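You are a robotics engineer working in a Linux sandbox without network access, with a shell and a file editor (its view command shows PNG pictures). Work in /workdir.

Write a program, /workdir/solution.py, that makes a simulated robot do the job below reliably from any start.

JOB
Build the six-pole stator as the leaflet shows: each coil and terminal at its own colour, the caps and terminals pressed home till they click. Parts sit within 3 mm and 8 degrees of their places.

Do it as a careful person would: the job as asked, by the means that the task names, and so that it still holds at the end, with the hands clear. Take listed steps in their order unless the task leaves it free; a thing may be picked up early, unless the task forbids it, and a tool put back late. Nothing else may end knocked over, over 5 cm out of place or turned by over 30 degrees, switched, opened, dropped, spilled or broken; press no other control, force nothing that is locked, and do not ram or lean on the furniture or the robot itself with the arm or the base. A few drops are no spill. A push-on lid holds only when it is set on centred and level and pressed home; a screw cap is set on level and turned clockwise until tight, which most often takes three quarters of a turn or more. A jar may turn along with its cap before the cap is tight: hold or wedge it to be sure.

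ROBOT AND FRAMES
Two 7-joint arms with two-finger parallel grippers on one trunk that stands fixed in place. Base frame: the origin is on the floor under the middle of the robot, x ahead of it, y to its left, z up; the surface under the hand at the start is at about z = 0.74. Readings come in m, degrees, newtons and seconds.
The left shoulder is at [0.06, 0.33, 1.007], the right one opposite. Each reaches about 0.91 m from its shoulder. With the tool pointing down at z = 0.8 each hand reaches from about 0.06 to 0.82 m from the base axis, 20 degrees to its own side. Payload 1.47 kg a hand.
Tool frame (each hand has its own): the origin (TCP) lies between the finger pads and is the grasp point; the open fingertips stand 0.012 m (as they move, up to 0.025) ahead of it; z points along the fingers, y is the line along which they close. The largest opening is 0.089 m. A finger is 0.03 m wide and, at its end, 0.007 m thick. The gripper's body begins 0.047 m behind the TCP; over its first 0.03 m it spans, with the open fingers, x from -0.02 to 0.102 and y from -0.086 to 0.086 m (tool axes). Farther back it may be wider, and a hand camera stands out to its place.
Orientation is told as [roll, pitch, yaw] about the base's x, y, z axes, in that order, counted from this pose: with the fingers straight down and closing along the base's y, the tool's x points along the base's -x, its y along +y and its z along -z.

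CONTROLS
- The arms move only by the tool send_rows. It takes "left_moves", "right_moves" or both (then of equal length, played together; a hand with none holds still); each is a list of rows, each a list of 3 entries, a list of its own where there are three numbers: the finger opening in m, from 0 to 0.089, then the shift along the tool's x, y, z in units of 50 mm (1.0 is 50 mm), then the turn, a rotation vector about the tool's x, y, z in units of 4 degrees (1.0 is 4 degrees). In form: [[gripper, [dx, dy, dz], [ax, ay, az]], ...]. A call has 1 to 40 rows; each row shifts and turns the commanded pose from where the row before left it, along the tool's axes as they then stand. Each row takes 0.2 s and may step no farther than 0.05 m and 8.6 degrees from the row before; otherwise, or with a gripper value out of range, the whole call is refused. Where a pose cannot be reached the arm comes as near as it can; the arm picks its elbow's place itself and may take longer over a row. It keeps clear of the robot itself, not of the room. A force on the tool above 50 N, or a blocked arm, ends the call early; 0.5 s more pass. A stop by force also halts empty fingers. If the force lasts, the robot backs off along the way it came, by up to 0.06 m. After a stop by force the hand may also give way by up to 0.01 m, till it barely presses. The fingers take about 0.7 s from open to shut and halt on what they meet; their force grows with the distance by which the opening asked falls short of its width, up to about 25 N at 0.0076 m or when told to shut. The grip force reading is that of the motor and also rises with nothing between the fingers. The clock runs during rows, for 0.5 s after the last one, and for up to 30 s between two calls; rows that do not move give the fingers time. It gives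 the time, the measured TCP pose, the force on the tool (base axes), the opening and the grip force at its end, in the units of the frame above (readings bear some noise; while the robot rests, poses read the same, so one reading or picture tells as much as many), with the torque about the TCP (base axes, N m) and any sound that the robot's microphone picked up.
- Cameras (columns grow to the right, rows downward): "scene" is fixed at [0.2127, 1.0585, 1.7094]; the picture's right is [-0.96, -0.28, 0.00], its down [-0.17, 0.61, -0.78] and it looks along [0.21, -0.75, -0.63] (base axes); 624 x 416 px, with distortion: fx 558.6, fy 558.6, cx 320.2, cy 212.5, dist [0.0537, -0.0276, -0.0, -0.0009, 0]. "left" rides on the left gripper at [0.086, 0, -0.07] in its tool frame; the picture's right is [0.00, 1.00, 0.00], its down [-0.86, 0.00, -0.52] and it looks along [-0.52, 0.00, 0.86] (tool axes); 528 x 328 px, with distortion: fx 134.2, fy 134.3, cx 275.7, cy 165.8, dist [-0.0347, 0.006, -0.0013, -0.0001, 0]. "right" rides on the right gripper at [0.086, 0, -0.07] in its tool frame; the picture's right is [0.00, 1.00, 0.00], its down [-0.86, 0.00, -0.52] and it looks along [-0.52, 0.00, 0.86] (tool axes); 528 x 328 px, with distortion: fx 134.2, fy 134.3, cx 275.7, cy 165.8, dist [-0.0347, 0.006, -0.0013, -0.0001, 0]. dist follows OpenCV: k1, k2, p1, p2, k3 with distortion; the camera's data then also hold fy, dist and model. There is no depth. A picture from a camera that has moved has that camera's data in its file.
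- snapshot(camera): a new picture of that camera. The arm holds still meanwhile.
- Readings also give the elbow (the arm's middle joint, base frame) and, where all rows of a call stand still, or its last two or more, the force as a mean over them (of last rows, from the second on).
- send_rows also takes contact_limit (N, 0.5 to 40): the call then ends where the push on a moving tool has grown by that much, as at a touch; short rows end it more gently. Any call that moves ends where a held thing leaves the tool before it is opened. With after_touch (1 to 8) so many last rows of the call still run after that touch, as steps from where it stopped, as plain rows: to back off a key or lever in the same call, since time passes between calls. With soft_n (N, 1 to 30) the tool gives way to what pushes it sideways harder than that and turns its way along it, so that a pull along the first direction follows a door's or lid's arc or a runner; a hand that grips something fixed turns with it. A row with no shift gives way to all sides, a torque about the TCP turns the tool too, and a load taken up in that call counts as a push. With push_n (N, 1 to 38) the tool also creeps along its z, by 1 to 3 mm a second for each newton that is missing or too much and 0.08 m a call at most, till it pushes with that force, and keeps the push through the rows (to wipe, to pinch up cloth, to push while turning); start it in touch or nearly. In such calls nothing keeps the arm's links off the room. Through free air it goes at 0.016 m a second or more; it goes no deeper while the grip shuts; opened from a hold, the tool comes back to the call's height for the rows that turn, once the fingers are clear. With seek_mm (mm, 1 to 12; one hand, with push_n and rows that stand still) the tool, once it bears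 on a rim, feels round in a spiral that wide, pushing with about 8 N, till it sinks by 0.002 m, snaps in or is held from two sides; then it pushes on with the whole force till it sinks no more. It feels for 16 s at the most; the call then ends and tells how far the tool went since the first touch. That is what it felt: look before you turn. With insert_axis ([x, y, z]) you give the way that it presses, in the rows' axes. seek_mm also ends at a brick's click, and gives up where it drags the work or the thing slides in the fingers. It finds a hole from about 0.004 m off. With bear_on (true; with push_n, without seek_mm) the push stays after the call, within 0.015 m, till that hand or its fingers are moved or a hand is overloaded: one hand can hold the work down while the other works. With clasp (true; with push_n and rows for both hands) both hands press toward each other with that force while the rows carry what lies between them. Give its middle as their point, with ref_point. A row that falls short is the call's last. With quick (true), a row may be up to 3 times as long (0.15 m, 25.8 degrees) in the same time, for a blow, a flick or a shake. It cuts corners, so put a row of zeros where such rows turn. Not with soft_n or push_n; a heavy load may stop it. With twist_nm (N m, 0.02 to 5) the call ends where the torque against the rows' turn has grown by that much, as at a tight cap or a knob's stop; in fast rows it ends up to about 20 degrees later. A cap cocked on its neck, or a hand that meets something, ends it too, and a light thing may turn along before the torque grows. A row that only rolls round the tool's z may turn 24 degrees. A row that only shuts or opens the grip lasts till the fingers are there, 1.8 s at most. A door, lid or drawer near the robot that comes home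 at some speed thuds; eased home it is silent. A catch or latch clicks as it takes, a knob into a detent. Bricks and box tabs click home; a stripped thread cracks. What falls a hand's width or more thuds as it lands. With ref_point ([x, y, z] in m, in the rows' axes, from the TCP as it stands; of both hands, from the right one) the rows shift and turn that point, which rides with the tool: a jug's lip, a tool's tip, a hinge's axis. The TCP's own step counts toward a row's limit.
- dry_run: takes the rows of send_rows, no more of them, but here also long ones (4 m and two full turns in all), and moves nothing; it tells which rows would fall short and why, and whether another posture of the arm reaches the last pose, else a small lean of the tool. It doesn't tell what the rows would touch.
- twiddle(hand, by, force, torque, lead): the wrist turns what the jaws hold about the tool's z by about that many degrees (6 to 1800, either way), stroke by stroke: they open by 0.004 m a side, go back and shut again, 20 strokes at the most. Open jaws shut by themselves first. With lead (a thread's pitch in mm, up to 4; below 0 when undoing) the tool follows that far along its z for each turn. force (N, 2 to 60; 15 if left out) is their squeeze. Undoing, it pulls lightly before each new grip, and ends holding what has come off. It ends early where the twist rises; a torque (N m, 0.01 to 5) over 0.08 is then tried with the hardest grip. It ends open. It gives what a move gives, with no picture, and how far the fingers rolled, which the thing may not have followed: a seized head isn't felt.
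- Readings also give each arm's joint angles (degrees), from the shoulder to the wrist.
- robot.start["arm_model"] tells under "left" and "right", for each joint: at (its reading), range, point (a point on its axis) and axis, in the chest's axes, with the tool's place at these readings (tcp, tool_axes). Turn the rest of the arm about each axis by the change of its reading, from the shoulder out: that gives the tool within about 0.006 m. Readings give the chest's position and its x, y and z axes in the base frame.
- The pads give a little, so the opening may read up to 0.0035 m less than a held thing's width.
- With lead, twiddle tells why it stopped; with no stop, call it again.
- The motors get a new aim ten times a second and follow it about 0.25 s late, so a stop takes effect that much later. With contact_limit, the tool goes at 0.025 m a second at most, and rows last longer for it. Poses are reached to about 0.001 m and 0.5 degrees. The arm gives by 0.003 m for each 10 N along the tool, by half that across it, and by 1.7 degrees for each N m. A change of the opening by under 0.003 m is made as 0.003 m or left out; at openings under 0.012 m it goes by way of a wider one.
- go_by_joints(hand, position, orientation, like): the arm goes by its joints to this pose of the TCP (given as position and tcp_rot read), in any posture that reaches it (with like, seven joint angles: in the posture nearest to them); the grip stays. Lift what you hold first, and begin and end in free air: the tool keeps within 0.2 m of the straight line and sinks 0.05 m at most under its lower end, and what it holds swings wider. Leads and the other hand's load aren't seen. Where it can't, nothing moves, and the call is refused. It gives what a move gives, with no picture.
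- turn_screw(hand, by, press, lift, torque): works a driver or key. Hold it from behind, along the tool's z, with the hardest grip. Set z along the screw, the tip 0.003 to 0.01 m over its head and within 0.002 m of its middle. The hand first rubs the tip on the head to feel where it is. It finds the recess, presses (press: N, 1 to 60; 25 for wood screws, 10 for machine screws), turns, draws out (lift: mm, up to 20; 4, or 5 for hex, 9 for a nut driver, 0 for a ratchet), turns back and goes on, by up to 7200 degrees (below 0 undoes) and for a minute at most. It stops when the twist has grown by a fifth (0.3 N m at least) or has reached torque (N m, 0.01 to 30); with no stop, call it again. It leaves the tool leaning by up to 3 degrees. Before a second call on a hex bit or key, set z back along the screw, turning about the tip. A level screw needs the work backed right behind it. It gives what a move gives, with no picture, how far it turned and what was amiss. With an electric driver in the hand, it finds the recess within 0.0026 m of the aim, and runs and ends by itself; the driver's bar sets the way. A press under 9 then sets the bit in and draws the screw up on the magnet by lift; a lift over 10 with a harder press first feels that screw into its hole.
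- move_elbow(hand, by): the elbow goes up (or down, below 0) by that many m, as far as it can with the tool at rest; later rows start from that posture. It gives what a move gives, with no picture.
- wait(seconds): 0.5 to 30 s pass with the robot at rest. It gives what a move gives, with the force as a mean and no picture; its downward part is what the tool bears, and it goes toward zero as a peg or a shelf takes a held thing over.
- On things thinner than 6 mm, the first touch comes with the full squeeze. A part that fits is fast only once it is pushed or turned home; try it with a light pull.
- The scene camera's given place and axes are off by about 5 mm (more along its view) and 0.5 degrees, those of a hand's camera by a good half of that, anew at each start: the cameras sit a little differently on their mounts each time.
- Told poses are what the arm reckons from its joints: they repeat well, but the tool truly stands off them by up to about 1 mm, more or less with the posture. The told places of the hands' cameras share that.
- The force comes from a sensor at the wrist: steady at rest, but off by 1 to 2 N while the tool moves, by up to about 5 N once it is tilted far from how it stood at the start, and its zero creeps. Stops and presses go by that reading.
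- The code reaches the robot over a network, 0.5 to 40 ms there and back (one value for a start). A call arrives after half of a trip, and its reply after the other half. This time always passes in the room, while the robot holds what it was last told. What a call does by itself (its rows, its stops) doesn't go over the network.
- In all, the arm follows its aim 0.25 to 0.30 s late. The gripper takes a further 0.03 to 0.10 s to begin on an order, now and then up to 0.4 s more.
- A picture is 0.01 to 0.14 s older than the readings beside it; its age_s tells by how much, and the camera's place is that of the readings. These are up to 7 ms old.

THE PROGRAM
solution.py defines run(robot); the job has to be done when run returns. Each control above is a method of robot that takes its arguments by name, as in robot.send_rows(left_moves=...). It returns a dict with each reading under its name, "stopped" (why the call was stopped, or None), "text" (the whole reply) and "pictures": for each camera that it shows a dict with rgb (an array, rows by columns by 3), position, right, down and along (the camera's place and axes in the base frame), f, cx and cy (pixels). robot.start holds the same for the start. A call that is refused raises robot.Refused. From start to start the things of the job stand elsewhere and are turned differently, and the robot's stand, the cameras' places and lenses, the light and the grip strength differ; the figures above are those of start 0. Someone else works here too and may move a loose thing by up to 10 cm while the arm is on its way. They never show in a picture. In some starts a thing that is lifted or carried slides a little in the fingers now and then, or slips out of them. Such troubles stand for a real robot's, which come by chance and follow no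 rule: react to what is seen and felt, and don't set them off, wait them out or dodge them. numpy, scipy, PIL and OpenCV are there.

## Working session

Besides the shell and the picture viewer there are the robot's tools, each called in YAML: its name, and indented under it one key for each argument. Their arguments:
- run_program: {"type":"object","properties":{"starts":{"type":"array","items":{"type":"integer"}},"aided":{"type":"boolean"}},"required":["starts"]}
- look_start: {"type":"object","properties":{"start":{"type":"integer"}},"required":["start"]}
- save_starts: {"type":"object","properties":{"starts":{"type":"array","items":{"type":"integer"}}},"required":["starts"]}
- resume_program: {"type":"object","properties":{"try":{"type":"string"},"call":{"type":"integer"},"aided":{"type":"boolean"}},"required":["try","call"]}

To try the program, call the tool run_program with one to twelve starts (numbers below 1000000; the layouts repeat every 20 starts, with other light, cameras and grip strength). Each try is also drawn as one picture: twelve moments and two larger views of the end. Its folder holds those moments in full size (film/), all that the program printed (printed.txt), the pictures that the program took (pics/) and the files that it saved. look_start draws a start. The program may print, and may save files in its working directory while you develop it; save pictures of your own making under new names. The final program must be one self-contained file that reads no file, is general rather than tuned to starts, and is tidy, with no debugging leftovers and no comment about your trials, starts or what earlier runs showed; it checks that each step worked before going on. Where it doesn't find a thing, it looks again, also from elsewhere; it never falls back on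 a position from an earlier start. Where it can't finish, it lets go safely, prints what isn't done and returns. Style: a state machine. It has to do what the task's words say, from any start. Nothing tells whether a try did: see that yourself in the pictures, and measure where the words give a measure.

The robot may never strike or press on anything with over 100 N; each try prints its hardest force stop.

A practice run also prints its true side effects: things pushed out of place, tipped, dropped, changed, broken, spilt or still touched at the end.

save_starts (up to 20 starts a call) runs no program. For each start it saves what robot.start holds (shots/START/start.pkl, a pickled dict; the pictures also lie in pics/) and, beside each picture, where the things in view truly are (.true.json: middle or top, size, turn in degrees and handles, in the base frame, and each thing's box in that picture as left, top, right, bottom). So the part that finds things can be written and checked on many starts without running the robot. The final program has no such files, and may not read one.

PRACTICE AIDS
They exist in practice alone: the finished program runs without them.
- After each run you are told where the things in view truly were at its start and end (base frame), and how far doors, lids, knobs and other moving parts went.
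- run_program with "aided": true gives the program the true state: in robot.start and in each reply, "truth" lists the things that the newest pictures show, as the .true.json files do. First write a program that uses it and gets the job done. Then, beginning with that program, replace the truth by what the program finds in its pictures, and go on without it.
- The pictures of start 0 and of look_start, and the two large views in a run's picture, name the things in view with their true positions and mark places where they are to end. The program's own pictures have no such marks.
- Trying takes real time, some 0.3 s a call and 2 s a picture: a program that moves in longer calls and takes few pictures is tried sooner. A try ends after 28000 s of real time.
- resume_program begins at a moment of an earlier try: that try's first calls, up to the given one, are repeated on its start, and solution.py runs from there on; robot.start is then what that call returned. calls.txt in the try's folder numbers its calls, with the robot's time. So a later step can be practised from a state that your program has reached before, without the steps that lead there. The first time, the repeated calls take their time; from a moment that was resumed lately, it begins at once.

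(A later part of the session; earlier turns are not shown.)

```bash
cd /workdir; ls; wc -l src/*.py; cat mk.sh; cat src/a_head.py src/b_arm.py src/c_shapes.py
```

```text
dev
mk.sh
pics
runs
shots
solution.py
src
start0
  102 src/a_head.py
  158 src/b_arm.py
  217 src/c_shapes.py
  252 src/d_sight.py
  207 src/e_find.py
  317 src/f_plan.py
  471 src/g_build.py
    4 src/z_run.py
 1728 total
#!/bin/bash
# mk.sh final | mk.sh [dev files...]
cd /workdir
if [ "$1" = final ]; then cat src/[a-g]_*.py src/z_run.py | grep -vE '^\s*log\(' > solution.py; else cat src/[a-g]_*.py "$@" dev/rec.py > solution.py; fi
python3 -c "import ast;ast.parse(open('solution.py').read())"
"""Builds the six-pole stator: coils, wedges, ring, caps and terminals, in the leaflet's order."""
import contextlib
import functools
import heapq
import itertools
from collections import Counter, namedtuple

import cv2
import numpy as np
from scipy import ndimage, spatial
from scipy.spatial.transform import Rotation

MM = 1e-3
UP = np.array([0.0, 0.0, 1.0])


# ------------------------------------------------------------------ poses (4 x 4 matrices)

def shift(x=0.0, y=0.0, z=0.0):
    pose = np.eye(4)
    pose[:3, 3] = x, y, z
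    return pose


def spin(vector):
    """The turn by a rotation vector in radians."""
    pose = np.eye(4)
    pose[:3, :3] = cv2.Rodrigues(np.asarray(vector, float))[0]
    return pose


def turn(axis, degrees):
    return spin(np.eye(3)['xyz'.index(axis)] * np.radians(degrees))


def rotvec(pose):
    return Rotation.from_matrix(pose[:3, :3]).as_rotvec()


def inverse(pose):
    back = np.eye(4)
    back[:3, :3] = pose[:3, :3].T
    back[:3, 3] = -pose[:3, :3].T @ pose[:3, 3]
    return back


def apply(pose, points):
    return np.asarray(points) @ pose[:3, :3].T + pose[:3, 3]


def raised(pose, by):
    return shift(z=by) @ pose


def at_height(pose, z):
    return raised(pose, z - pose[2, 3])


def heading(vector):
    return np.degrees(np.arctan2(vector[1], vector[0]))


def wrapped(degrees):
    return (degrees + 180) % 360 - 180


def apart(a, b):
    """Distance in m and angle in degrees between two poses."""
    return np.linalg.norm(a[:3, 3] - b[:3, 3]), np.degrees(np.linalg.norm(rotvec(inverse(a) @ b)))


def between(a, b, share):
    pose = a @ spin(rotvec(inverse(a) @ b) * share)
    pose[:3, 3] = a[:3, 3] + (b[:3, 3] - a[:3, 3]) * share
    return pose


def steps_to(start, goal, stride, angle):
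    """Poses on the straight way to the goal, at most so many m and degrees apart."""
    distance, degrees = apart(start, goal)
    count = int(np.ceil(max(distance / stride, degrees / angle) - 1e-6))
    return [between(start, goal, (i + 1) / count) for i in range(count)]


def unrolled(pose, like):
    """The pose, turned about its own z to come as near as it can to the other one."""
    local = like[:3, :3].T @ pose[:3, :3]
    return pose @ turn('z', heading((local[0, 0] + local[1, 1], local[0, 1] - local[1, 0])))


DOWN = turn('y', 180)


def tool_pose(position, angles):
    pose = shift(*position)
    pose[:3, :3] = Rotation.from_euler('xyz', angles, degrees=True).as_matrix()
    return pose @ DOWN


def tool_angles(pose):
    return Rotation.from_matrix((pose @ DOWN)[:3, :3]).as_euler('xyz', degrees=True)


# ------------------------------------------------------------------ the arms

OPEN = 0.089
TABLE = 0.74
FINGER_REACH = ([0.0, 0.012, 0.02, 0.03, 0.04, 0.06, 0.089], [0.0248, 0.0255, 0.0257, 0.0254, 0.0246, 0.0216, 0.0126])


def tip_ahead(opening):
    """How far the fingertips stand ahead of the TCP at this opening."""
    return float(np.interp(opening, *FINGER_REACH))


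def wrist_of(tool):
    return tool[:3, 3] - 0.247 * tool[:3, 2]


class Chain:
    """The joints of one arm: tells which poses are in reach, and in which posture."""

    def __init__(self, start, side):
        model = start['arm_model'][side]
        chest = shift(*start['chest position'])
        chest[:3, :3] = np.array(start['chest axes']).T
        self.zero = np.radians(model['at'])
        self.axes = np.array(model['axis']) @ chest[:3, :3].T
        self.axes /= np.linalg.norm(self.axes, axis=1)[:, None]
        self.points = apply(chest, model['point'])
        self.limits = np.radians(model['range']) + np.radians([6, -6])
        self.limits[3] = np.radians([28, model['range'][3][1] - 3])
        self.tool = tool_pose(start[side + '_position'], start[side + '_tcp_rot'])
        self.shoulder = self.points[0]
        self.outward = np.sign(self.shoulder[1])
        self.sense = np.sign(self.axes[0, 2])

    def forward(self, joints):
        """The tool's pose, and each joint's axis and a point on it."""
        pose, axes, points = np.eye(4), [], []
        for axis, point, angle in zip(self.axes, self.points, joints - self.zero):
            axes.append(pose[:3, :3] @ axis)
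            points.append(pose[:3, :3] @ point + pose[:3, 3])
            step = spin(axis * angle)
            step[:3, 3] = point - step[:3, :3] @ point
            pose = pose @ step
        return pose @ self.tool, np.array(axes), np.array(points)

    def solve(self, goal, swivels=(0, 30, -30, 60, -60)):
        """Joint angles with the elbow high that reach the pose well within the limits, or None."""
        wrist = wrist_of(goal) - self.shoulder
        if np.linalg.norm(wrist) > 0.72:
            return None
        for swivel in swivels:
            joints = np.radians([self.sense * heading(wrist) - swivel, 15, swivel, 110, 0, 50, 0])
            joints[6] = rotvec(inverse(self.forward(joints)[0]) @ goal)[2] * self.sense
            joints = self.follow(joints, goal, np.array([1, 1, 0.05, 1, 1, 1, 1]))
            if joints is None:
                return None
            joints[6] = np.radians(wrapped(np.degrees(joints[6])))
            if self.allows(joints):
                return joints
        return None

    def follow(self, joints, goal, weight=np.ones(7)):
        """The joint angles near the given ones that put the tool at the pose, or None."""
        for _ in range(30):
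            pose, axes, points = self.forward(joints)
            error = np.r_[goal[:3, 3] - pose[:3, 3], 0.3 * pose[:3, :3] @ rotvec(inverse(pose) @ goal)]
            if np.linalg.norm(error) < 2e-4:
                return joints
            jacobian = np.c_[np.cross(axes, pose[:3, 3] - points), 0.3 * axes].T * weight
            step = weight * (jacobian.T @ np.linalg.solve(jacobian @ jacobian.T + 2e-4 * np.eye(6), error))
            joints = joints + step / max(1, np.abs(step).max() / 0.5)
        return None

    def allows(self, joints):
        return bool(np.all((joints > self.limits[:, 0]) & (joints < self.limits[:, 1])))


class Arm:
    """One arm with its gripper. `aim` is the commanded pose, `pose` the measured one; `sounds` counts what is heard."""

    def __init__(self, robot, side, sounds):
        self.robot, self.side, self.sounds = robot, side, sounds
        self.chain = Chain(robot.start, side)
        self.opening = OPEN
        self.note(robot.start)
        self.aim = self.pose

    def note(self, reply):
        def reading(name):
            return reply[f'{self.side}_{name}']
        self.pose = tool_pose(reading('position'), reading('tcp_rot'))
        self.width = reading('width')
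        self.joints = np.radians(reading('joint angles'))
        self.stopped = reply['stopped']
        heard = ' '.join(line for line in reply['text'].splitlines() if line.startswith('heard'))
        self.sounds.update(click=heard.count('snap') + heard.count('click'), pop=heard.count('pop'))

    def send(self, rows, **options):
        self.note(self.robot.send_rows(**{self.side + '_moves': rows}, **options))

    def rows_to(self, goal, stride, angle):
        poses = [self.aim] + steps_to(self.aim, goal, stride, angle)
        steps = [inverse(a) @ b for a, b in zip(poses, poses[1:])]
        self.aim = goal
        return [[self.opening, (s[:3, 3] / 0.05).tolist(), (np.degrees(rotvec(s)) / 4).tolist()] for s in steps]

    def still(self, count):
        return [[self.opening, [0, 0, 0], [0, 0, 0]]] * count

    def move(self, *goals, stride=0.035, angle=7.5, rest=1, **options):
        """Goes through the poses in straight lines. Tells whether nothing stopped the arm."""
        rows = [row for goal in goals for row in self.rows_to(goal, stride, angle)] + self.still(rest)
        for first in range(0, len(rows), 40):
            self.send(rows[first:first + 40], **options)
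            if self.stopped:
                self.aim = self.pose
                return False
        return True

    def feel(self, goal, limit, stride=0.002):
        """Goes straight to the pose, but stops at a touch. Tells whether it got there."""
        start = self.aim
        if self.move(goal, stride=stride, rest=0, contact_limit=limit):
            return True
        way = goal[:3, 3] - start[:3, 3]
        self.aim = between(start, goal, np.clip((self.pose[:3, 3] - start[:3, 3]) @ way / (way @ way), 0, 1))
        return False

    def trim(self):
        """In free air: makes up for a commanded pose that has drifted from the one reckoned here."""
        distance, degrees = apart(self.aim, self.pose)
        if distance > 0.6 * MM or degrees > 0.4:
            goal, self.aim = self.aim, self.pose
            self.move(goal)

    def grip(self, opening):
        self.opening = float(min(opening, OPEN))
        self.send(self.still(3))

    def short(self):
        """Whether the arm has fallen short of its aim."""
        distance, degrees = apart(self.aim, self.pose)
        return distance > 6 * MM or degrees > 3

    def wound_up(self):
        """Whether the arm has wound itself into an awkward posture."""
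        joints = self.chain.solve(self.aim)
        return joints is not None and np.abs(self.joints - joints).max() > np.radians(45)

    def jump(self, goal):
        """Goes to the pose by the joints, in the elbow-up posture, if there is a way."""
        joints = self.chain.solve(goal)
        like = {} if joints is None else {'like': np.degrees(joints).tolist()}
        with contextlib.suppress(self.robot.Refused):
            self.note(self.robot.go_by_joints(hand=self.side, position=goal[:3, 3].tolist(),
                                              orientation=tool_angles(goal).tolist(), **like))
        self.aim = self.pose


# ------------------------------------------------------------------ what the things look like

# Tints are (red - green, blue - green), in logarithms relative to the mat. Each colour is a line between
# two tints, how far from that line it may lie, and its range of brightness.
COLOURS = {
    'mat': ((0, 0), (0.02, -0.01), 0.1, -0.8, 0.4),
    'dark': ((0.08, -0.05), (0.35, -0.2), 0.17, -4, -0.45),
    'grey': ((0.16, -0.11), (0.28, -0.22), 0.09, -1.5, 0.7),
    'white': ((0.17, -0.15), (0.27, -0.23), 0.09, -0.15, 2),
    'cream': ((0.25, -0.38), (0.32, -0.58), 0.11, -0.7, 1),
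    'wood': ((0.43, -0.43), (0.52, -0.6), 0.11, -0.9, 0.7),
    'brass': ((0.27, -0.42), (0.45, -1.2), 0.22, -1.1, 1),
    'track': ((0.45, -0.33), (0.75, -0.56), 0.14, -1, 0.8),
    'wire': ((0.6, -0.2), (1.15, -0.35), 0.26, -2, 0),
    'red': ((0.85, -0.23), (2.5, -0.3), 0.27, -2.2, 0.4),
    'green': ((-0.15, -0.48), (-1, -0.95), 0.22, -1.7, 0.5),
    'yellow': ((0.4, -0.9), (0.5, -2.5), 0.22, -1.3, 0.9),
}

# A convex solid in mm. `crisp`: its edges show in pictures. `upper`: the top's outline, if it tapers.
Prism = namedtuple('Prism', 'colour outline bottom top crisp upper', defaults=(True, None))


class Shape:
    """A rigid form made of prisms, with lines (outline, height) drawn on it."""

    def __init__(self, prisms, lines=(), spacing=2.0):
        self.hulls, self.planes, self.colours = [], [], [list(COLOURS).index(p.colour) for p in prisms]
        edges, triangles, owners = [], [], []
        for number, prism in enumerate(prisms):
            low = np.insert(np.array(prism.outline, float), 2, prism.bottom, axis=1) * MM
            high = np.insert(np.array(prism.outline if prism.upper is None else prism.upper, float), 2, prism.top, axis=1) * MM
            next_low, next_high = np.roll(low, -1, 0), np.roll(high, -1, 0)
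            side, up = unit(np.cross(next_low - low, high - low)), np.tile(UP, (len(low), 1))
            self.hulls.append(np.r_[low, high])
            self.planes.append(np.r_[np.c_[side, -(side * low).sum(1)], [[*UP, -high[0, 2]], [*-UP, low[0, 2]]]])
            triangles += [*zip(low, next_low, high), *zip(next_low, next_high, high),
                          *((high.mean(0), a, b) for a, b in zip(high, next_high)),
                          *((low.mean(0), b, a) for a, b in zip(low, next_low))]
            owners += [number] * 4 * len(low)
            if prism.crisp:
                edges += [*zip(low, next_low, side, -up), *zip(high, next_high, side, up),
                          *zip(low, high, side, np.roll(side, 1, 0))]
        for outline, height in lines:
            points = np.insert(np.array(outline, float), 2, height, axis=1) * MM
            edges += [(a, b, UP, UP) for a, b in zip(points, points[1:])]
        self.corners = np.concatenate(self.hulls)
        self.centre = (self.corners.min(0) + self.corners.max(0)) / 2
        self.radius = np.linalg.norm(self.corners - self.centre, axis=1).max()
        self.sample_faces(np.array(triangles), np.array(self.colours)[owners], spacing * MM)
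        if edges:
            self.sample_edges(np.array(edges), max(1.2, spacing / 2) * MM)

    def sample_faces(self, triangles, colours, spacing):
        spans = triangles[:, 1:] - triangles[:, :1]
        normals = np.cross(spans[:, 0], spans[:, 1])
        areas = np.cumsum(np.linalg.norm(normals, axis=1) / 2)
        which = np.searchsorted(areas, np.arange(spacing ** 2 / 2, areas[-1], spacing ** 2))
        shares = np.arange(len(which))[:, None] * [0.75488, 0.56984] % 1
        shares = np.where(shares.sum(1, keepdims=True) > 1, 1 - shares, shares)
        points, normals = triangles[which, 0] + (spans[which] * shares[..., None]).sum(1), unit(normals[which])
        bare = self.gap(points + 0.1 * MM * normals) > 0
        self.points, self.normals, self.paint, self.patch = points[bare], normals[bare], colours[which][bare], spacing ** 2

    def sample_edges(self, edges, spacing):
        lengths = np.linalg.norm(edges[:, 1] - edges[:, 0], axis=1)
        counts = np.maximum(1, ((lengths - 1.6 * MM) / spacing).astype(int) + 1)
        start, end, first, second = np.repeat(edges, counts, 0).transpose(1, 0, 2)
        along = np.concatenate([np.arange(count) - (count - 1) / 2 for count in counts])[:, None] * spacing
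        self.edge_ways, self.edge_faces = unit(end - start), np.stack([first, second], 1)
        self.edge_points = (start + end) / 2 + along * self.edge_ways
        bend = (first * second).sum(1)
        self.edge_sharp = (bend < 0.9) | (bend > 0.99999)

    def gap(self, points):
        """About how far each point is from the form; below zero inside."""
        return np.min([(planes[:, :3] @ points.T + planes[:, 3:]).max(0) for planes in self.planes], axis=0)

    def entry(self, eye, rays):
        """How far each ray from the eye goes till it meets the form, and which colour it meets."""
        depths, colours = np.full(len(rays), np.inf), np.zeros(len(rays), int)
        for hull, planes, colour in zip(self.hulls, self.planes, self.colours):
            near = within_ball(rays, hull.mean(0) - eye, np.linalg.norm(hull - hull.mean(0), axis=1).max())
            rates = planes[:, :3] @ rays[near].T + 1e-12
            steps = -(planes[:, :3] @ eye + planes[:, 3] + 2e-5)[:, None] / rates
            enter, leave = np.where(rates < 0, steps, 0).max(0), np.where(rates > 0, steps, np.inf).min(0)
            hit = (enter > 0) & (enter < leave) & (enter < depths[near])
            depths[near[hit]], colours[near[hit]] = enter[hit], colour
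        return depths, colours

    def edges_seen_from(self, eye):
        sight = self.edge_points - eye
        facing = ((self.edge_faces * sight[:, None]).sum(2) < 0).sum(1)
        shown = np.flatnonzero((facing == 1) | ((facing == 2) & self.edge_sharp))
        return shown[self.entry(eye, unit(sight[shown]))[0] > np.linalg.norm(sight[shown], axis=1) - 0.3 * MM]


def unit(vectors):
    return vectors / np.linalg.norm(vectors, axis=-1, keepdims=True)


def within_ball(rays, way, radius):
    """The numbers of the rays that pass through a ball."""
    slack = way @ way - radius ** 2
    return np.flatnonzero(rays @ way > np.sqrt(slack)) if slack > 0 else np.arange(len(rays))


def box(x0, x1, y0, y1=None):
    y0, y1 = (-y0, y0) if y1 is None else sorted((y0, y1))
    return [(x0, y0), (x1, y0), (x1, y1), (x0, y1)]


def arc(radius, first, last, count):
    angles = np.radians(np.linspace(first, last, count))
    return radius * np.c_[np.cos(angles), np.sin(angles)]


def disc(radius, centre=(0, 0), count=24):
    return arc(radius, 0, 360, count + 1)[:-1] + centre


def turned(outline, degrees):
    return np.array(outline, float) @ turn('z', degrees)[:2, :2].T


def closed(outline):
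    return np.r_[outline, outline[:1]]


def sector(inner, outer, first, last):
    return np.r_[arc(outer, first, last, 3), arc(inner, last, first, 2)]


MARKS = {30: 'red', 90: 'yellow', 150: 'green', 210: 'red', 270: 'yellow', 330: 'green'}
SOCKETS = {210: 'red', 180: 'green', 150: 'yellow'}
STUDS = (0, 112, -112)


def housing_shape():
    prisms, lines = [], [(arc(28, 0, 360, 49), 6)]
    cheek = np.array([(59.1, 4.9), (81.2, 13), (79.4, 21.6), (76.6, 30), (59.1, 23.2)])
    for angle, colour in MARKS.items():
        walls = (cheek, cheek[::-1] * (1, -1), [(67.3, -7.9), (81.2, -13), (82.3, 0), (81.2, 13), (67.3, 7.9)],
                 turned([(62.8, -9.4), (81.4, -12.3), (82.3, 0), (81.4, 12.3), (62.8, 9.4)], 30))
        prisms += [Prism('grey', turned(wall, angle), 0, 51.15, False) for wall in walls]
        prisms += [Prism('grey', sector(28.5, 68, angle + a, angle + a + 30), 0, 5.95, False) for a in (0, 30)]
        prisms.append(Prism(colour, sector(68.3, 82.3, angle - 9, angle + 9), 51, 51.25, False))
        lines.append((closed(np.r_[arc(67.75, angle - 9, angle + 9, 5), arc(82.4, angle + 9, angle - 9, 5)]), 51.25))
        lines += [(arc(radius, angle + 11, angle + 49, 10), 51.2) for radius in (73.4, 82.3)]
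        lines += [(turned([(67.3, 7.9 * s), (59.1, 4.9 * s), (59.1, 15 * s)], angle), 51.2) for s in (1, -1)]
    for angle in STUDS:
        place = turned((76, 0), angle)
        prisms += [Prism('grey', disc(5.5, place), 51.2, 75), Prism('grey', disc(2.5, place), 75, 90.5)]
    return Shape(prisms, lines, 4)


def coil_shape(colour):
    return Shape([Prism(colour, box(-7.9, 7.9, 9.8), 53.4, 68),
                  Prism('dark', box(10, 11.5, 17), 0, 54.4), Prism('dark', box(-11.5, -10, 17), 0, 54.4),
                  Prism('grey', [(-17, -14), (-11.5, -17), (-11.5, 17), (-17, 14)], 11, 45),
                  Prism('grey', [(11.5, -4.6), (19.9, -7.6), (19.9, 7.6), (11.5, 4.6)], 11, 45),
                  Prism('wire', box(-10, 10, 15.5), 4, 50.4, False), Prism('wire', box(-10, 10, 12), 1, 53.9, False)])


def wedge_shape():
    return Shape([Prism('cream', box(-6.9, 6.9, 3.8), 54, 67.5),
                  Prism('cream', [(-11.2, -3.75), (6.25, -13.8), (9, -9.2), (9, 9.2), (6.25, 13.8), (-11.2, 3.75)], 0, 54)])


def ring_shape():
    prisms = [Prism('dark', sector(44.5, 62, a, a + 20), 0, 9, False) for a in range(-170, 190, 20)]
    prisms += [Prism('track', sector(46.5, 59.8, a, a + 20), 9, 9.4, False) for a in range(-130, 130, 20)]
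    prisms += [Prism(colour, disc(8.6, turned((52.9, 0), angle)), 9, 14) for angle, colour in SOCKETS.items()]
    lines = [(arc(radius + side, -130, 130, 60), 9.4) for radius in (47.4, 52.9, 58.4) for side in (-1.4, 1.4)]
    ear = np.r_[[(62, -8.2)], arc(8.2, -90, 90, 9) + (76, 0), [(62, 8.2)]]
    for angle in STUDS:
        prisms.append(Prism('dark', turned(ear, angle), 0, 9, False))
        lines += [(turned(ear, angle), 9), (turned(closed(disc(3.2, (76, 0), 12)), angle), 9)]
    return Shape(prisms, lines, 3)


def cap_shape():
    return Shape([Prism('white', disc(7.5), 0, 13), Prism('white', disc(7.5), 13, 15, upper=disc(5.6)),
                  Prism('dark', disc(2.7, count=8), -0.05, 1, False)], spacing=1.3)


def terminal_shape(colour):
    return Shape([Prism('brass', disc(2.4, count=16), 0, 12), Prism(colour, disc(7), 12, 32),
                  Prism('brass', disc(3.5, count=16), 32, 37)], spacing=1.3)


HOLES = (-42, 0, 42)


def block_shape():
    tabs = [Prism('grey', box(-11, 11, 60 * s, 82 * s), 0, 4, False) for s in (1, -1)]
    return Shape([Prism('wood', box(-14, 14, 60), 0, 18)] + tabs, [(closed(disc(3, (0, y), 12)), 18) for y in HOLES], 3)


def leaflet_shape():
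    return Shape([Prism('white', box(0, 190, 212), 0, 262, False, box(136, 138, 212))], spacing=12)


@functools.lru_cache(maxsize=None)
def hand_shape(opening):
    """The gripper with its camera and wrist, in the tool's frame, for an opening in mm."""
    half, tip = opening / 2, tip_ahead(opening * MM) / MM
    prisms = [Prism('white', box(-30, 30, 62), -120, -47, False), Prism('white', box(30, 114, 30), -115, -47, False),
              Prism('white', disc(55, count=8), -300, -100, False)]
    for s in (1, -1):
        prisms += [Prism('dark', box(-15, 15, s * half, s * (half + 7.2)), tip - 40, tip, False),
                   Prism('dark', box(-8, 8, s * half, s * (half + 14)), tip - 40, tip - 11, False),
                   Prism('dark', box(-12, 12, s * half, s * (half + 18)), tip - 53, tip - 39, False),
                   Prism('dark', box(-14, 14, s * half, s * (half + 36)), -77, tip - 50, False)]
    return Shape(prisms, spacing=18)
```

```bash
cd /workdir; cat src/f_plan.py
```

```text
# ------------------------------------------------------------------ planning

Step = namedtuple('Step', 'kind colour angle')
ORDER = ([[Step('coil', colour, angle) for angle in MARKS if MARKS[angle] == colour] for colour in ('yellow', 'green', 'red')]
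         + [[Step('wedge', '', angle) for angle in range(0, 360, 60)], [Step('ring', '', 0)], [Step('cap', '', angle) for angle in STUDS]]
         + [[Step('terminal', colour, angle)] for angle, colour in SOCKETS.items()])

# In mm. A part's seat lies at `radius` and `height` on its `base`, and the hand needs `room` there. From `hover`
# above the seat the part is lowered to `mouth`, `wide` further outward, where the way in is widest. It then
# moves to `snug` outward and goes on down to `lowest`. It has gone in once it is less than `inside` above its seat.
Seat = namedtuple('Seat', 'base radius height room hover mouth wide snug lowest inside')
SEATS = {
    'coil': Seat('housing', 47.2, 6, -1, 53, 40, -2.3, 0.3, -2, 24),
    'wedge': Seat('housing', 53.1, 6, -2.5, 75, 51, 1.8, -0.6, 13, 33),
    'ring': Seat('housing', 0, 75, 0, 24, 19, 0, 0, -2, 7),
    'cap': Seat('housing', 76, 84, 0, 15, 10, 0, 0, -2, 3.3),
    'terminal': Seat('ring', 52.9, 2, 2.5, 20, 15, 0, 0, -2, 7.5),
}

STEEPEST = 66

# The tool's pose in the part's frame, the width between the pads, and how unwelcome the grasp is.
Grasp = namedtuple('Grasp', 'tool width cost')
# One transfer: to the seat of `step`, or without a step to a place on the mat.
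Move = namedtuple('Move', 'arm part grasp opening goal step cost')


def seat_pose(step, base):
    seat = SEATS[step.kind]
    return base.pose @ turn('z', step.angle) @ shift(seat.radius * MM, 0, seat.height * MM)


def lean_of(tool):
    return np.degrees(np.arccos(np.clip(-tool[2, 2], -1, 1)))


def pinches(point, azimuth, width, bite, leans=(), cost=0):
    """Grasps around a point (mm) that close across the part: from its top, and leaning by the given angles.

    The fingertips reach `bite` past the point. Leaning fingers may also take it with a corner of their pads.
    """
    holds = [(0, 0, bite)] + [(lean * s, aside, 4.2 if aside else bite) for lean in leans for s in (1, -1) for aside in (0, 10.8, -10.8)]
    frame = shift(*np.array(point) * MM) @ turn('z', azimuth)
    return [Grasp(frame @ turn('y', lean) @ DOWN @ shift(aside * MM, 0, reach * MM - tip_ahead(width * MM)),
                  width * MM, cost + abs(lean) / 20 + 0.3 * bool(aside)) for lean, aside, reach in holds]


def end_pinches(part, height, widths):
    """Grasps that close along a lying part, in its line or level. `widths`: by the angle to its axis, seen from above."""
    azimuth, tilt = heading(part.pose[2, :2]), np.degrees(np.arccos(np.clip(part.pose[2, 2], -1, 1)))
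    frames = [shift(z=height * MM) @ turn('z', azimuth) @ turn('y', angle) @ DOWN
              for angle in ((90, tilt) if 4 < abs(tilt - 90) < 25 else (90,))]
    holds = [(0, aside) for aside in (0, 6, -6, 10.5, -10.5)] + list(itertools.product((20, -20), (10.5, -10.5)))
    return [Grasp(frame @ turn('z', side + skew) @ turn('y', lean) @ shift(aside * MM, 0, 4.6 * MM - tip_ahead(width * MM)),
                  width * MM, 5 + (abs(aside) + abs(lean)) / 20 + 2 * bool(skew))
            for frame in frames for skew, width in widths.items() for side in (90, -90) for lean, aside in holds]


def bites(grasp, points):
    """Whether the pads reach past the widest place between them, so that the part isn't squeezed out."""
    local = apply(inverse(grasp.tool), points)
    across = local[(np.abs(local[:, 0]) < 0.014) & (local[:, 2] < tip_ahead(grasp.width) - 2 * MM), 1]
    return len(across) > 0 and np.ptp(across) > grasp.width - 1.2 * MM


def grasps_for(part):
    """The ways to take a part as it lies. Azimuth 180 puts the hand's camera on the part's +x side."""
    kind, upright = part.kind, is_upright(part.pose)
    level, leans = heading(part.pose[2, :2]), (0, 15, 30, 45, 60, 90, 105, 120, 135, 150, 180)
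    azimuths = range(0, 360, 30) if abs(part.pose[2, 2]) > 0.96 else (level, level + 180)
    if kind == 'ring':
        angles = (56, -56, 30, -30, 82, -82) if upright else (56, -56, 30, -30, 82, -82, 135, -135)
        return [grasp for angle in angles for side in (90, -90) for grasp in pinches(
            (*turned((50.7, 0), angle), 5), angle + side, 21, 4, (15,) if upright else leans[:4], abs(abs(angle) - 56) / 50)]
    if kind == 'cap':
        across = [grasp for azimuth in azimuths for grasp in pinches((0, 0, 9), azimuth, 15, 5.5, leans)]
        return across + end_pinches(part, 7.5, {0: 15, 30: 20.5, -30: 20.5, 60: 20.5, -60: 20.5})
    if kind == 'terminal':
        across = [grasp for azimuth in azimuths for grasp in pinches((0, 0, 25), azimuth, 14, 9 if upright else 5, leans)]
        return across + end_pinches(part, 18.5, {0: 37, 25: 36, -25: 36}) + end_pinches(part, 22, {60: 22, -60: 22})
    if upright:
        faces = {'coil': ((180, 20, 0), (0, 20, 0.6), (90, 16, 1.5), (270, 16, 1.5)),
                 'wedge': ((180, 8, 0), (0, 8, 0.3), (90, 14, 1.5), (270, 14, 1.5))}[kind]
        point, bite = ((0, 0, 62), 6) if kind == 'coil' else ((1, 0, 61), 4)
        return [grasp for azimuth, width, cost in faces for grasp in pinches(point, azimuth, width, bite, (15, 30, 45), cost)]
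    grasps, points = end_pinches(part, 34, {0: 68}), part.shape.points / MM
    for height, cost in {'coil': ((30, 1), (42, 1.5), (16, 2), (63, 4)), 'wedge': ((62, 1), (65, 1.5), (42, 3), (12, 3))}[kind]:
        for azimuth in (level, level + 180, 0, 90, 180, 270):
            across = turned(points[np.abs(points[:, 2] - height) < 6, :2], -azimuth)[:, 1]
            middle = turned((0, (across.min() + across.max()) / 2), azimuth)
            skew = abs(np.sin(np.radians(2 * azimuth)))
            grasps += pinches((*middle, height), azimuth, np.ptp(across), 5, leans, cost + skew)
    return [grasp for grasp in grasps if bites(grasp, part.shape.points)]


def points_of(things):
    return np.concatenate([np.zeros((0, 3))] + [apply(thing.pose, thing.shape.points[::2]) for thing in things])


def clearance(tool, opening, points):
    """How far the hand stays from the points."""
    local = apply(inverse(tool), points)
    local = local[(local[:, 2] < 0.035) & (np.abs(local[:, 0]) < 0.12) & (np.abs(local[:, 1]) < 0.1)]
    return hand_shape(round(opening / MM)).gap(local).min() if len(local) else 1.0


def backed(tool, by):
    return tool @ shift(z=-by)


class Planner:
    """Chooses arm, grasp and goal for a part, clear of the other things. `setbacks`: (arm, pose, cost) of what went wrong."""

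    def __init__(self, arms, things, mat, working, setbacks):
        self.arms, self.things, self.mat, self.working, self.setbacks = arms, things, mat, working, setbacks
        self.leaflets = [thing for thing in things if thing.kind == 'leaflet']

    def one(self, kind):
        return next(thing for thing in self.things if thing.kind == kind)

    def off_leaflet(self, tool, corners, margin=0.012):
        return all(leaflet.shape.gap(apply(inverse(leaflet.pose) @ tool, corners)).min() > margin for leaflet in self.leaflets)

    def room(self, tool, opening, points):
        """The hand's clearance; below zero where it meets the table or the leaflet."""
        corners = hand_shape(round(opening / MM)).corners
        if apply(tool, corners)[:, 2].min() < TABLE + MM or not self.off_leaflet(tool, corners):
            return -1.0
        return clearance(tool, opening, points)

    def strain(self, arm, tool):
        """How awkward it is for the arm to work at this pose and to rise from it; infinite if it can't."""
        chain, wrist = arm.chain, wrist_of(tool)
        if any(np.linalg.norm((wrist - other.chain.shoulder)[:2]) < (0.18 if other is arm else 0.3) for other in self.arms):
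            return np.inf
        joints, away = chain.solve(tool), backed(tool, 0.04)
        above = raised(away, max(0.06, TABLE + 0.16 - away[2, 3]))
        higher = [None] if joints is None else [chain.follow(joints, pose) for pose in (away, above)]
        if any(posture is None or not chain.allows(posture) for posture in higher):
            return np.inf
        stretch = max(0, 55 - np.degrees(min(posture[3] for posture in higher))) / 15
        crossing = 12 * max(0, -chain.outward * min(wrist[1], tool[1, 3], key=lambda y: chain.outward * y) - 0.1)
        failures = sum(cost for failed, pose, cost in self.setbacks if failed is arm and all(np.less(apart(pose, tool), (0.02, 20))))
        return abs(np.degrees(joints[2])) / 30 + stretch + crossing + failures

    def takings(self, part, grasp, points):
        """For each arm that can take the part so: the opening to come down with, and the cost."""
        tool = part.pose @ grasp.tool
        if clearance(grasp.tool, grasp.width + 2 * MM, part.shape.points) < 0:
            return []
        for play, cost in ((14 * MM, 0), (7 * MM, 0.7)):
            room = min(self.room(pose, grasp.width + play, points) for pose in (tool, backed(tool, 0.02), backed(tool, 0.04)))
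            if room > 1.5 * MM:
                cost += max(0, 6 - room / MM) / 3
                costs = {arm: cost + self.strain(arm, tool) + 0.7 * (arm is not self.working) for arm in self.arms}
                return [(arm, grasp.width + play, cost) for arm, cost in costs.items() if cost < np.inf]
        return []

    def moves(self, part, goals, limit=30):
        """Yields the best move of the part to each goal, cheapest first. Goals are (pose, step, cost)."""
        points = points_of([thing for thing in self.things if thing is not part])
        grasps, options = grasps_for(part), []
        for g, grasp in enumerate(grasps):
            lean = lean_of(part.pose @ grasp.tool)
            for n, (goal, step, cost) in enumerate(goals if lean < STEEPEST else []):
                ends = np.array([lean, lean_of(goal @ grasp.tool)])
                if ends[1] < STEEPEST and not (step and grasp.cost > 0.7 and part.kind in ('coil', 'wedge')):
                    options.append((cost + grasp.cost + ends @ ends / 40 ** 2, g, n))
        takings, ready, given = {}, [], set()
        for cost, g, n in sorted(option for option in options if option[0] < limit) + [(limit, None, None)]:
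            while ready and ready[0][0] < cost + 0.05:
                *_, goal, move = heapq.heappop(ready)
                if goal not in given:
                    given.add(goal)
                    yield move
            if g is None or n in given:
                continue
            if g not in takings:
                takings[g] = self.takings(part, grasps[g], points)
            (goal, step, _), grasp = goals[n], grasps[g]
            tool = raised(goal, max(2, SEATS[part.kind].lowest) * MM if step else 0) @ grasp.tool
            room = self.room(tool, grasp.width + (4 if step else 10) * MM, points) / MM if takings[g] else -np.inf
            if room > (SEATS[part.kind].room if step else 4):
                cost += max(0, 6 - room) / 2 if part.kind in ROUND else 0
                for arm, opening, taking in takings[g]:
                    total = cost + taking + self.strain(arm, tool)
                    heapq.heappush(ready, (total, g, arm.side, n, Move(arm, part, grasp, opening, goal, step, total)))

    def seats_for(self, steps):
        azimuths = range(0, 360, 15 if steps[0].kind == 'terminal' else 30) if steps[0].kind in ROUND else (0,)
        return [(seat_pose(step, self.one(SEATS[step.kind].base)) @ turn('z', azimuth), step, 0) for step in steps for azimuth in azimuths]

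    def free_spots(self, part):
        """Places on the mat with much room around them, not far from the part and the housing."""
        points = points_of([thing for thing in self.things if thing is not part])[::3, :2]
        lows, highs = np.maximum(self.mat[0] + 0.07, (0.3, -0.5)), np.minimum(self.mat[1] - 0.07, (0.7, 0.5))
        grid = np.stack(np.meshgrid(*(np.arange(low, high, 0.02) for low, high in zip(lows, highs))), -1).reshape(-1, 2)
        room = spatial.cKDTree(points).query(grid)[0] - part.shape.radius
        far = sum(np.linalg.norm(grid - thing.centre[:2], axis=1) for thing in (part, self.one('housing')))
        far += 4 * np.maximum(0, np.min([np.linalg.norm(grid - arm.chain.shoulder[:2], axis=1) for arm in self.arms], axis=0) - 0.52)
        spots = []
        for i in np.argsort(0.08 * far - np.minimum(room, 0.06)):
            if room[i] > 0.008 and all(np.linalg.norm(grid[i] - spot) > 0.09 for spot in spots) and self.on_open_mat(grid[i]):
                spots.append(grid[i])
        return spots[:6]

    def on_open_mat(self, spot):
        return self.off_leaflet(np.eye(4), np.array([[*spot, TABLE + MM]]), 0.05)

    def rests(self, part, ready):
        """Goals on free spots of the mat: in the attitudes from which the part can be seated, or in all."""
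        looks, goals, spots = LOOKS[part.kind], [], self.free_spots(part)
        fallen = looks.fallen if not ready else [LYING] if part.kind == 'cap' else []
        for attitude, cost in [(looks.usual[0], 0)] + [(attitude, 4) for attitude in fallen]:
            rest = resting(part.shape, attitude)
            rest = shift(*-apply(rest, part.shape.centre)[:2]) @ rest
            if part.kind in ROUND and abs(rest[2, 2]) < 0.5 and abs(part.pose[2, 2]) < 0.96:
                rest = rest @ turn('z', 180 - heading(part.pose[2, :2]))
            goals += [(shift(*spot) @ roll @ rest, None, cost + 0.4 * rank)
                      for rank, spot in enumerate(spots) for roll in rolls(*range(0, 360, 30))]
        return goals

    def way(self, part, seats, stops):
        """The first move on the part's way to a seat with so many stops on the mat, at the whole way's cost; or None."""
        if not stops:
            return next(self.moves(part, seats, 12), None) if is_square(part.pose) else None
        ways = []
        for move in itertools.islice(self.moves(part, self.rests(part, stops == 1)), 40 if stops == 1 else 12):
            then = Planner(self.arms, [thing for thing in self.things if thing is not part], self.mat, move.arm, self.setbacks)
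            onward = then.way(Thing(part.kind, part.colour, move.goal), seats, stops - 1)
            ways += [move._replace(cost=move.cost + onward.cost)] if onward else []
            if len(ways) >= (10 if stops == 1 else 1):
                break
        return min(ways, key=lambda move: move.cost, default=None)

    def clearing(self, thing, loose, reach):
        """A move that takes a loose part from within reach of the thing to farther away, or None."""
        def distance(place):
            return np.linalg.norm((place - thing.centre)[:2])
        for part in sorted(loose, key=lambda part: distance(part.centre)):
            if part is not thing and distance(part.centre) < reach:
                goals = [goal for goal in self.rests(part, False) if distance(apply(goal[0], part.shape.centre)) > reach + 0.02]
                if move := next(self.moves(part, goals), None):
                    return move
        return None

    def plan(self, loose, steps):
        """The next move toward one of the steps, or None. What lies on the housing comes off it first."""
        housing, seats = self.one('housing'), self.seats_for(steps)
        parts = [part for part in loose if (part.kind, part.colour) == (steps[0].kind, steps[0].colour)]
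        parts.sort(key=lambda part: np.linalg.norm(part.centre - housing.centre))
        move = self.clearing(housing, loose, 0.085)
        for stops in range(3):
            ways = [] if move else [way for part in parts if (way := self.way(part, seats, stops))]
            move = move or min(ways, key=lambda way: round(2 * way.cost), default=None)
        for part in parts:
            move = move or self.clearing(part, loose, 0.11)
        return move

    def pressing(self, point):
        """The arm and the pose that put the shut fingertips on a point from above."""
        points, options = points_of(self.things), []
        for lean, azimuth in itertools.product((0, 12), range(0, 360, 30)):
            tool = shift(*point) @ turn('z', azimuth) @ turn('x', lean) @ DOWN @ shift(z=-tip_ahead(0))
            room = self.room(tool, 0, points[np.linalg.norm(points[:, :2] - point[:2], axis=1) > 9 * MM])
            options += [(lean / 4 + self.strain(arm, tool) + max(0, 3 - room / MM) / 2 + 3 * (arm is not self.working)
                         + apart(arm.aim, tool)[1] / 300, arm, tool) for arm in self.arms]
        return min(options, key=lambda option: option[0])[1:]

    def within_reach(self, arm, tool):
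        """The pose, drawn toward easy reach and away from the leaflet as far as need be."""
        corners = hand_shape(round(OPEN / MM)).corners
        home = arm.chain.shoulder[:2] * (1, 0.5) + (0.34, 0)
        for share in np.linspace(0, 1, 21):
            pose = shift(*(home - tool[:2, 3]) * share) @ tool
            if self.off_leaflet(pose, corners, 0.025) and arm.chain.solve(pose) is not None:
                return pose
        return pose

    def ground_under(self, points, margin):
        """The height of the highest thing within the margin of each point."""
        def cells(places):
            return tuple(np.clip((places[..., :2] + (0, 0.75)) // 0.005, 0, 299).astype(int).T)
        tops, heights = points_of([thing for thing in self.things if thing.kind != 'leaflet']), np.full((300, 300), TABLE)
        np.maximum.at(heights, cells(tops), tops[:, 2])
        size = 2 * round(margin / 0.005) + 1
        return cv2.dilate(heights, cv2.getStructuringElement(cv2.MORPH_ELLIPSE, (size, size)))[cells(points)].T

    def lifted(self, path, body, loaded):
        """The path at a safe height. A load goes low where it can, so that it wouldn't fall far."""
        points = np.array([apply(pose, body) for pose in path])
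        ground = self.ground_under(points, 0.025) if loaded else np.maximum(self.ground_under(points, 0.06), TABLE + 0.07)
        needs = np.array([pose[2, 3] for pose in path]) + (ground + 0.016 - points[..., 2]).max(1)
        lowest = np.linspace(path[0][2, 3], path[-1][2, 3], len(path))
        lowest[1:-1] *= not loaded
        needs = np.maximum(ndimage.maximum_filter1d(needs, 3), lowest)
        heights = np.minimum(np.maximum.accumulate(needs), np.maximum.accumulate(needs[::-1])[::-1])
        return [at_height(pose, height) for pose, height in zip(path, heights)]

    def route(self, arm, goal, load=None):
        """Poses that lead the hand over all things to the goal. `load`: the corners of what it holds."""
        hand = hand_shape(round(max(arm.opening, arm.width) / MM))
        body = np.concatenate([hand.corners, hand.points] + ([] if load is None else [load]))
        joints, shares = arm.chain.solve(goal), np.linspace(0, 1, 13)
        turns = [between(arm.aim, goal, share) if joints is None or share in (0, 1)
                 else arm.chain.forward(arm.joints + (joints - arm.joints) * share)[0] for share in shares]
        for pull in (0, 0.05, 0.1, 0.16, 0.24, 0.32):
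            ends = [wrist_of(pose) - (min(pull, max(0, pose[0, 3] - 0.35)), 0, 0) for pose in (arm.aim, goal)]
            path = [arm.aim] + [shift(*ends[0] + (ends[1] - ends[0]) * share - wrist_of(pose)) @ pose
                                for share, pose in zip(shares, turns)] + [goal]
            path = [arm.aim] + [pose for a, b in zip(path, path[1:]) for pose in steps_to(a, b, 0.03, 7.5)]
            path = self.lifted(path, body, load is not None)
            if all(self.off_leaflet(pose, body, 0.01) for pose in path[2:-2]):
                break
        return path + [goal]
```

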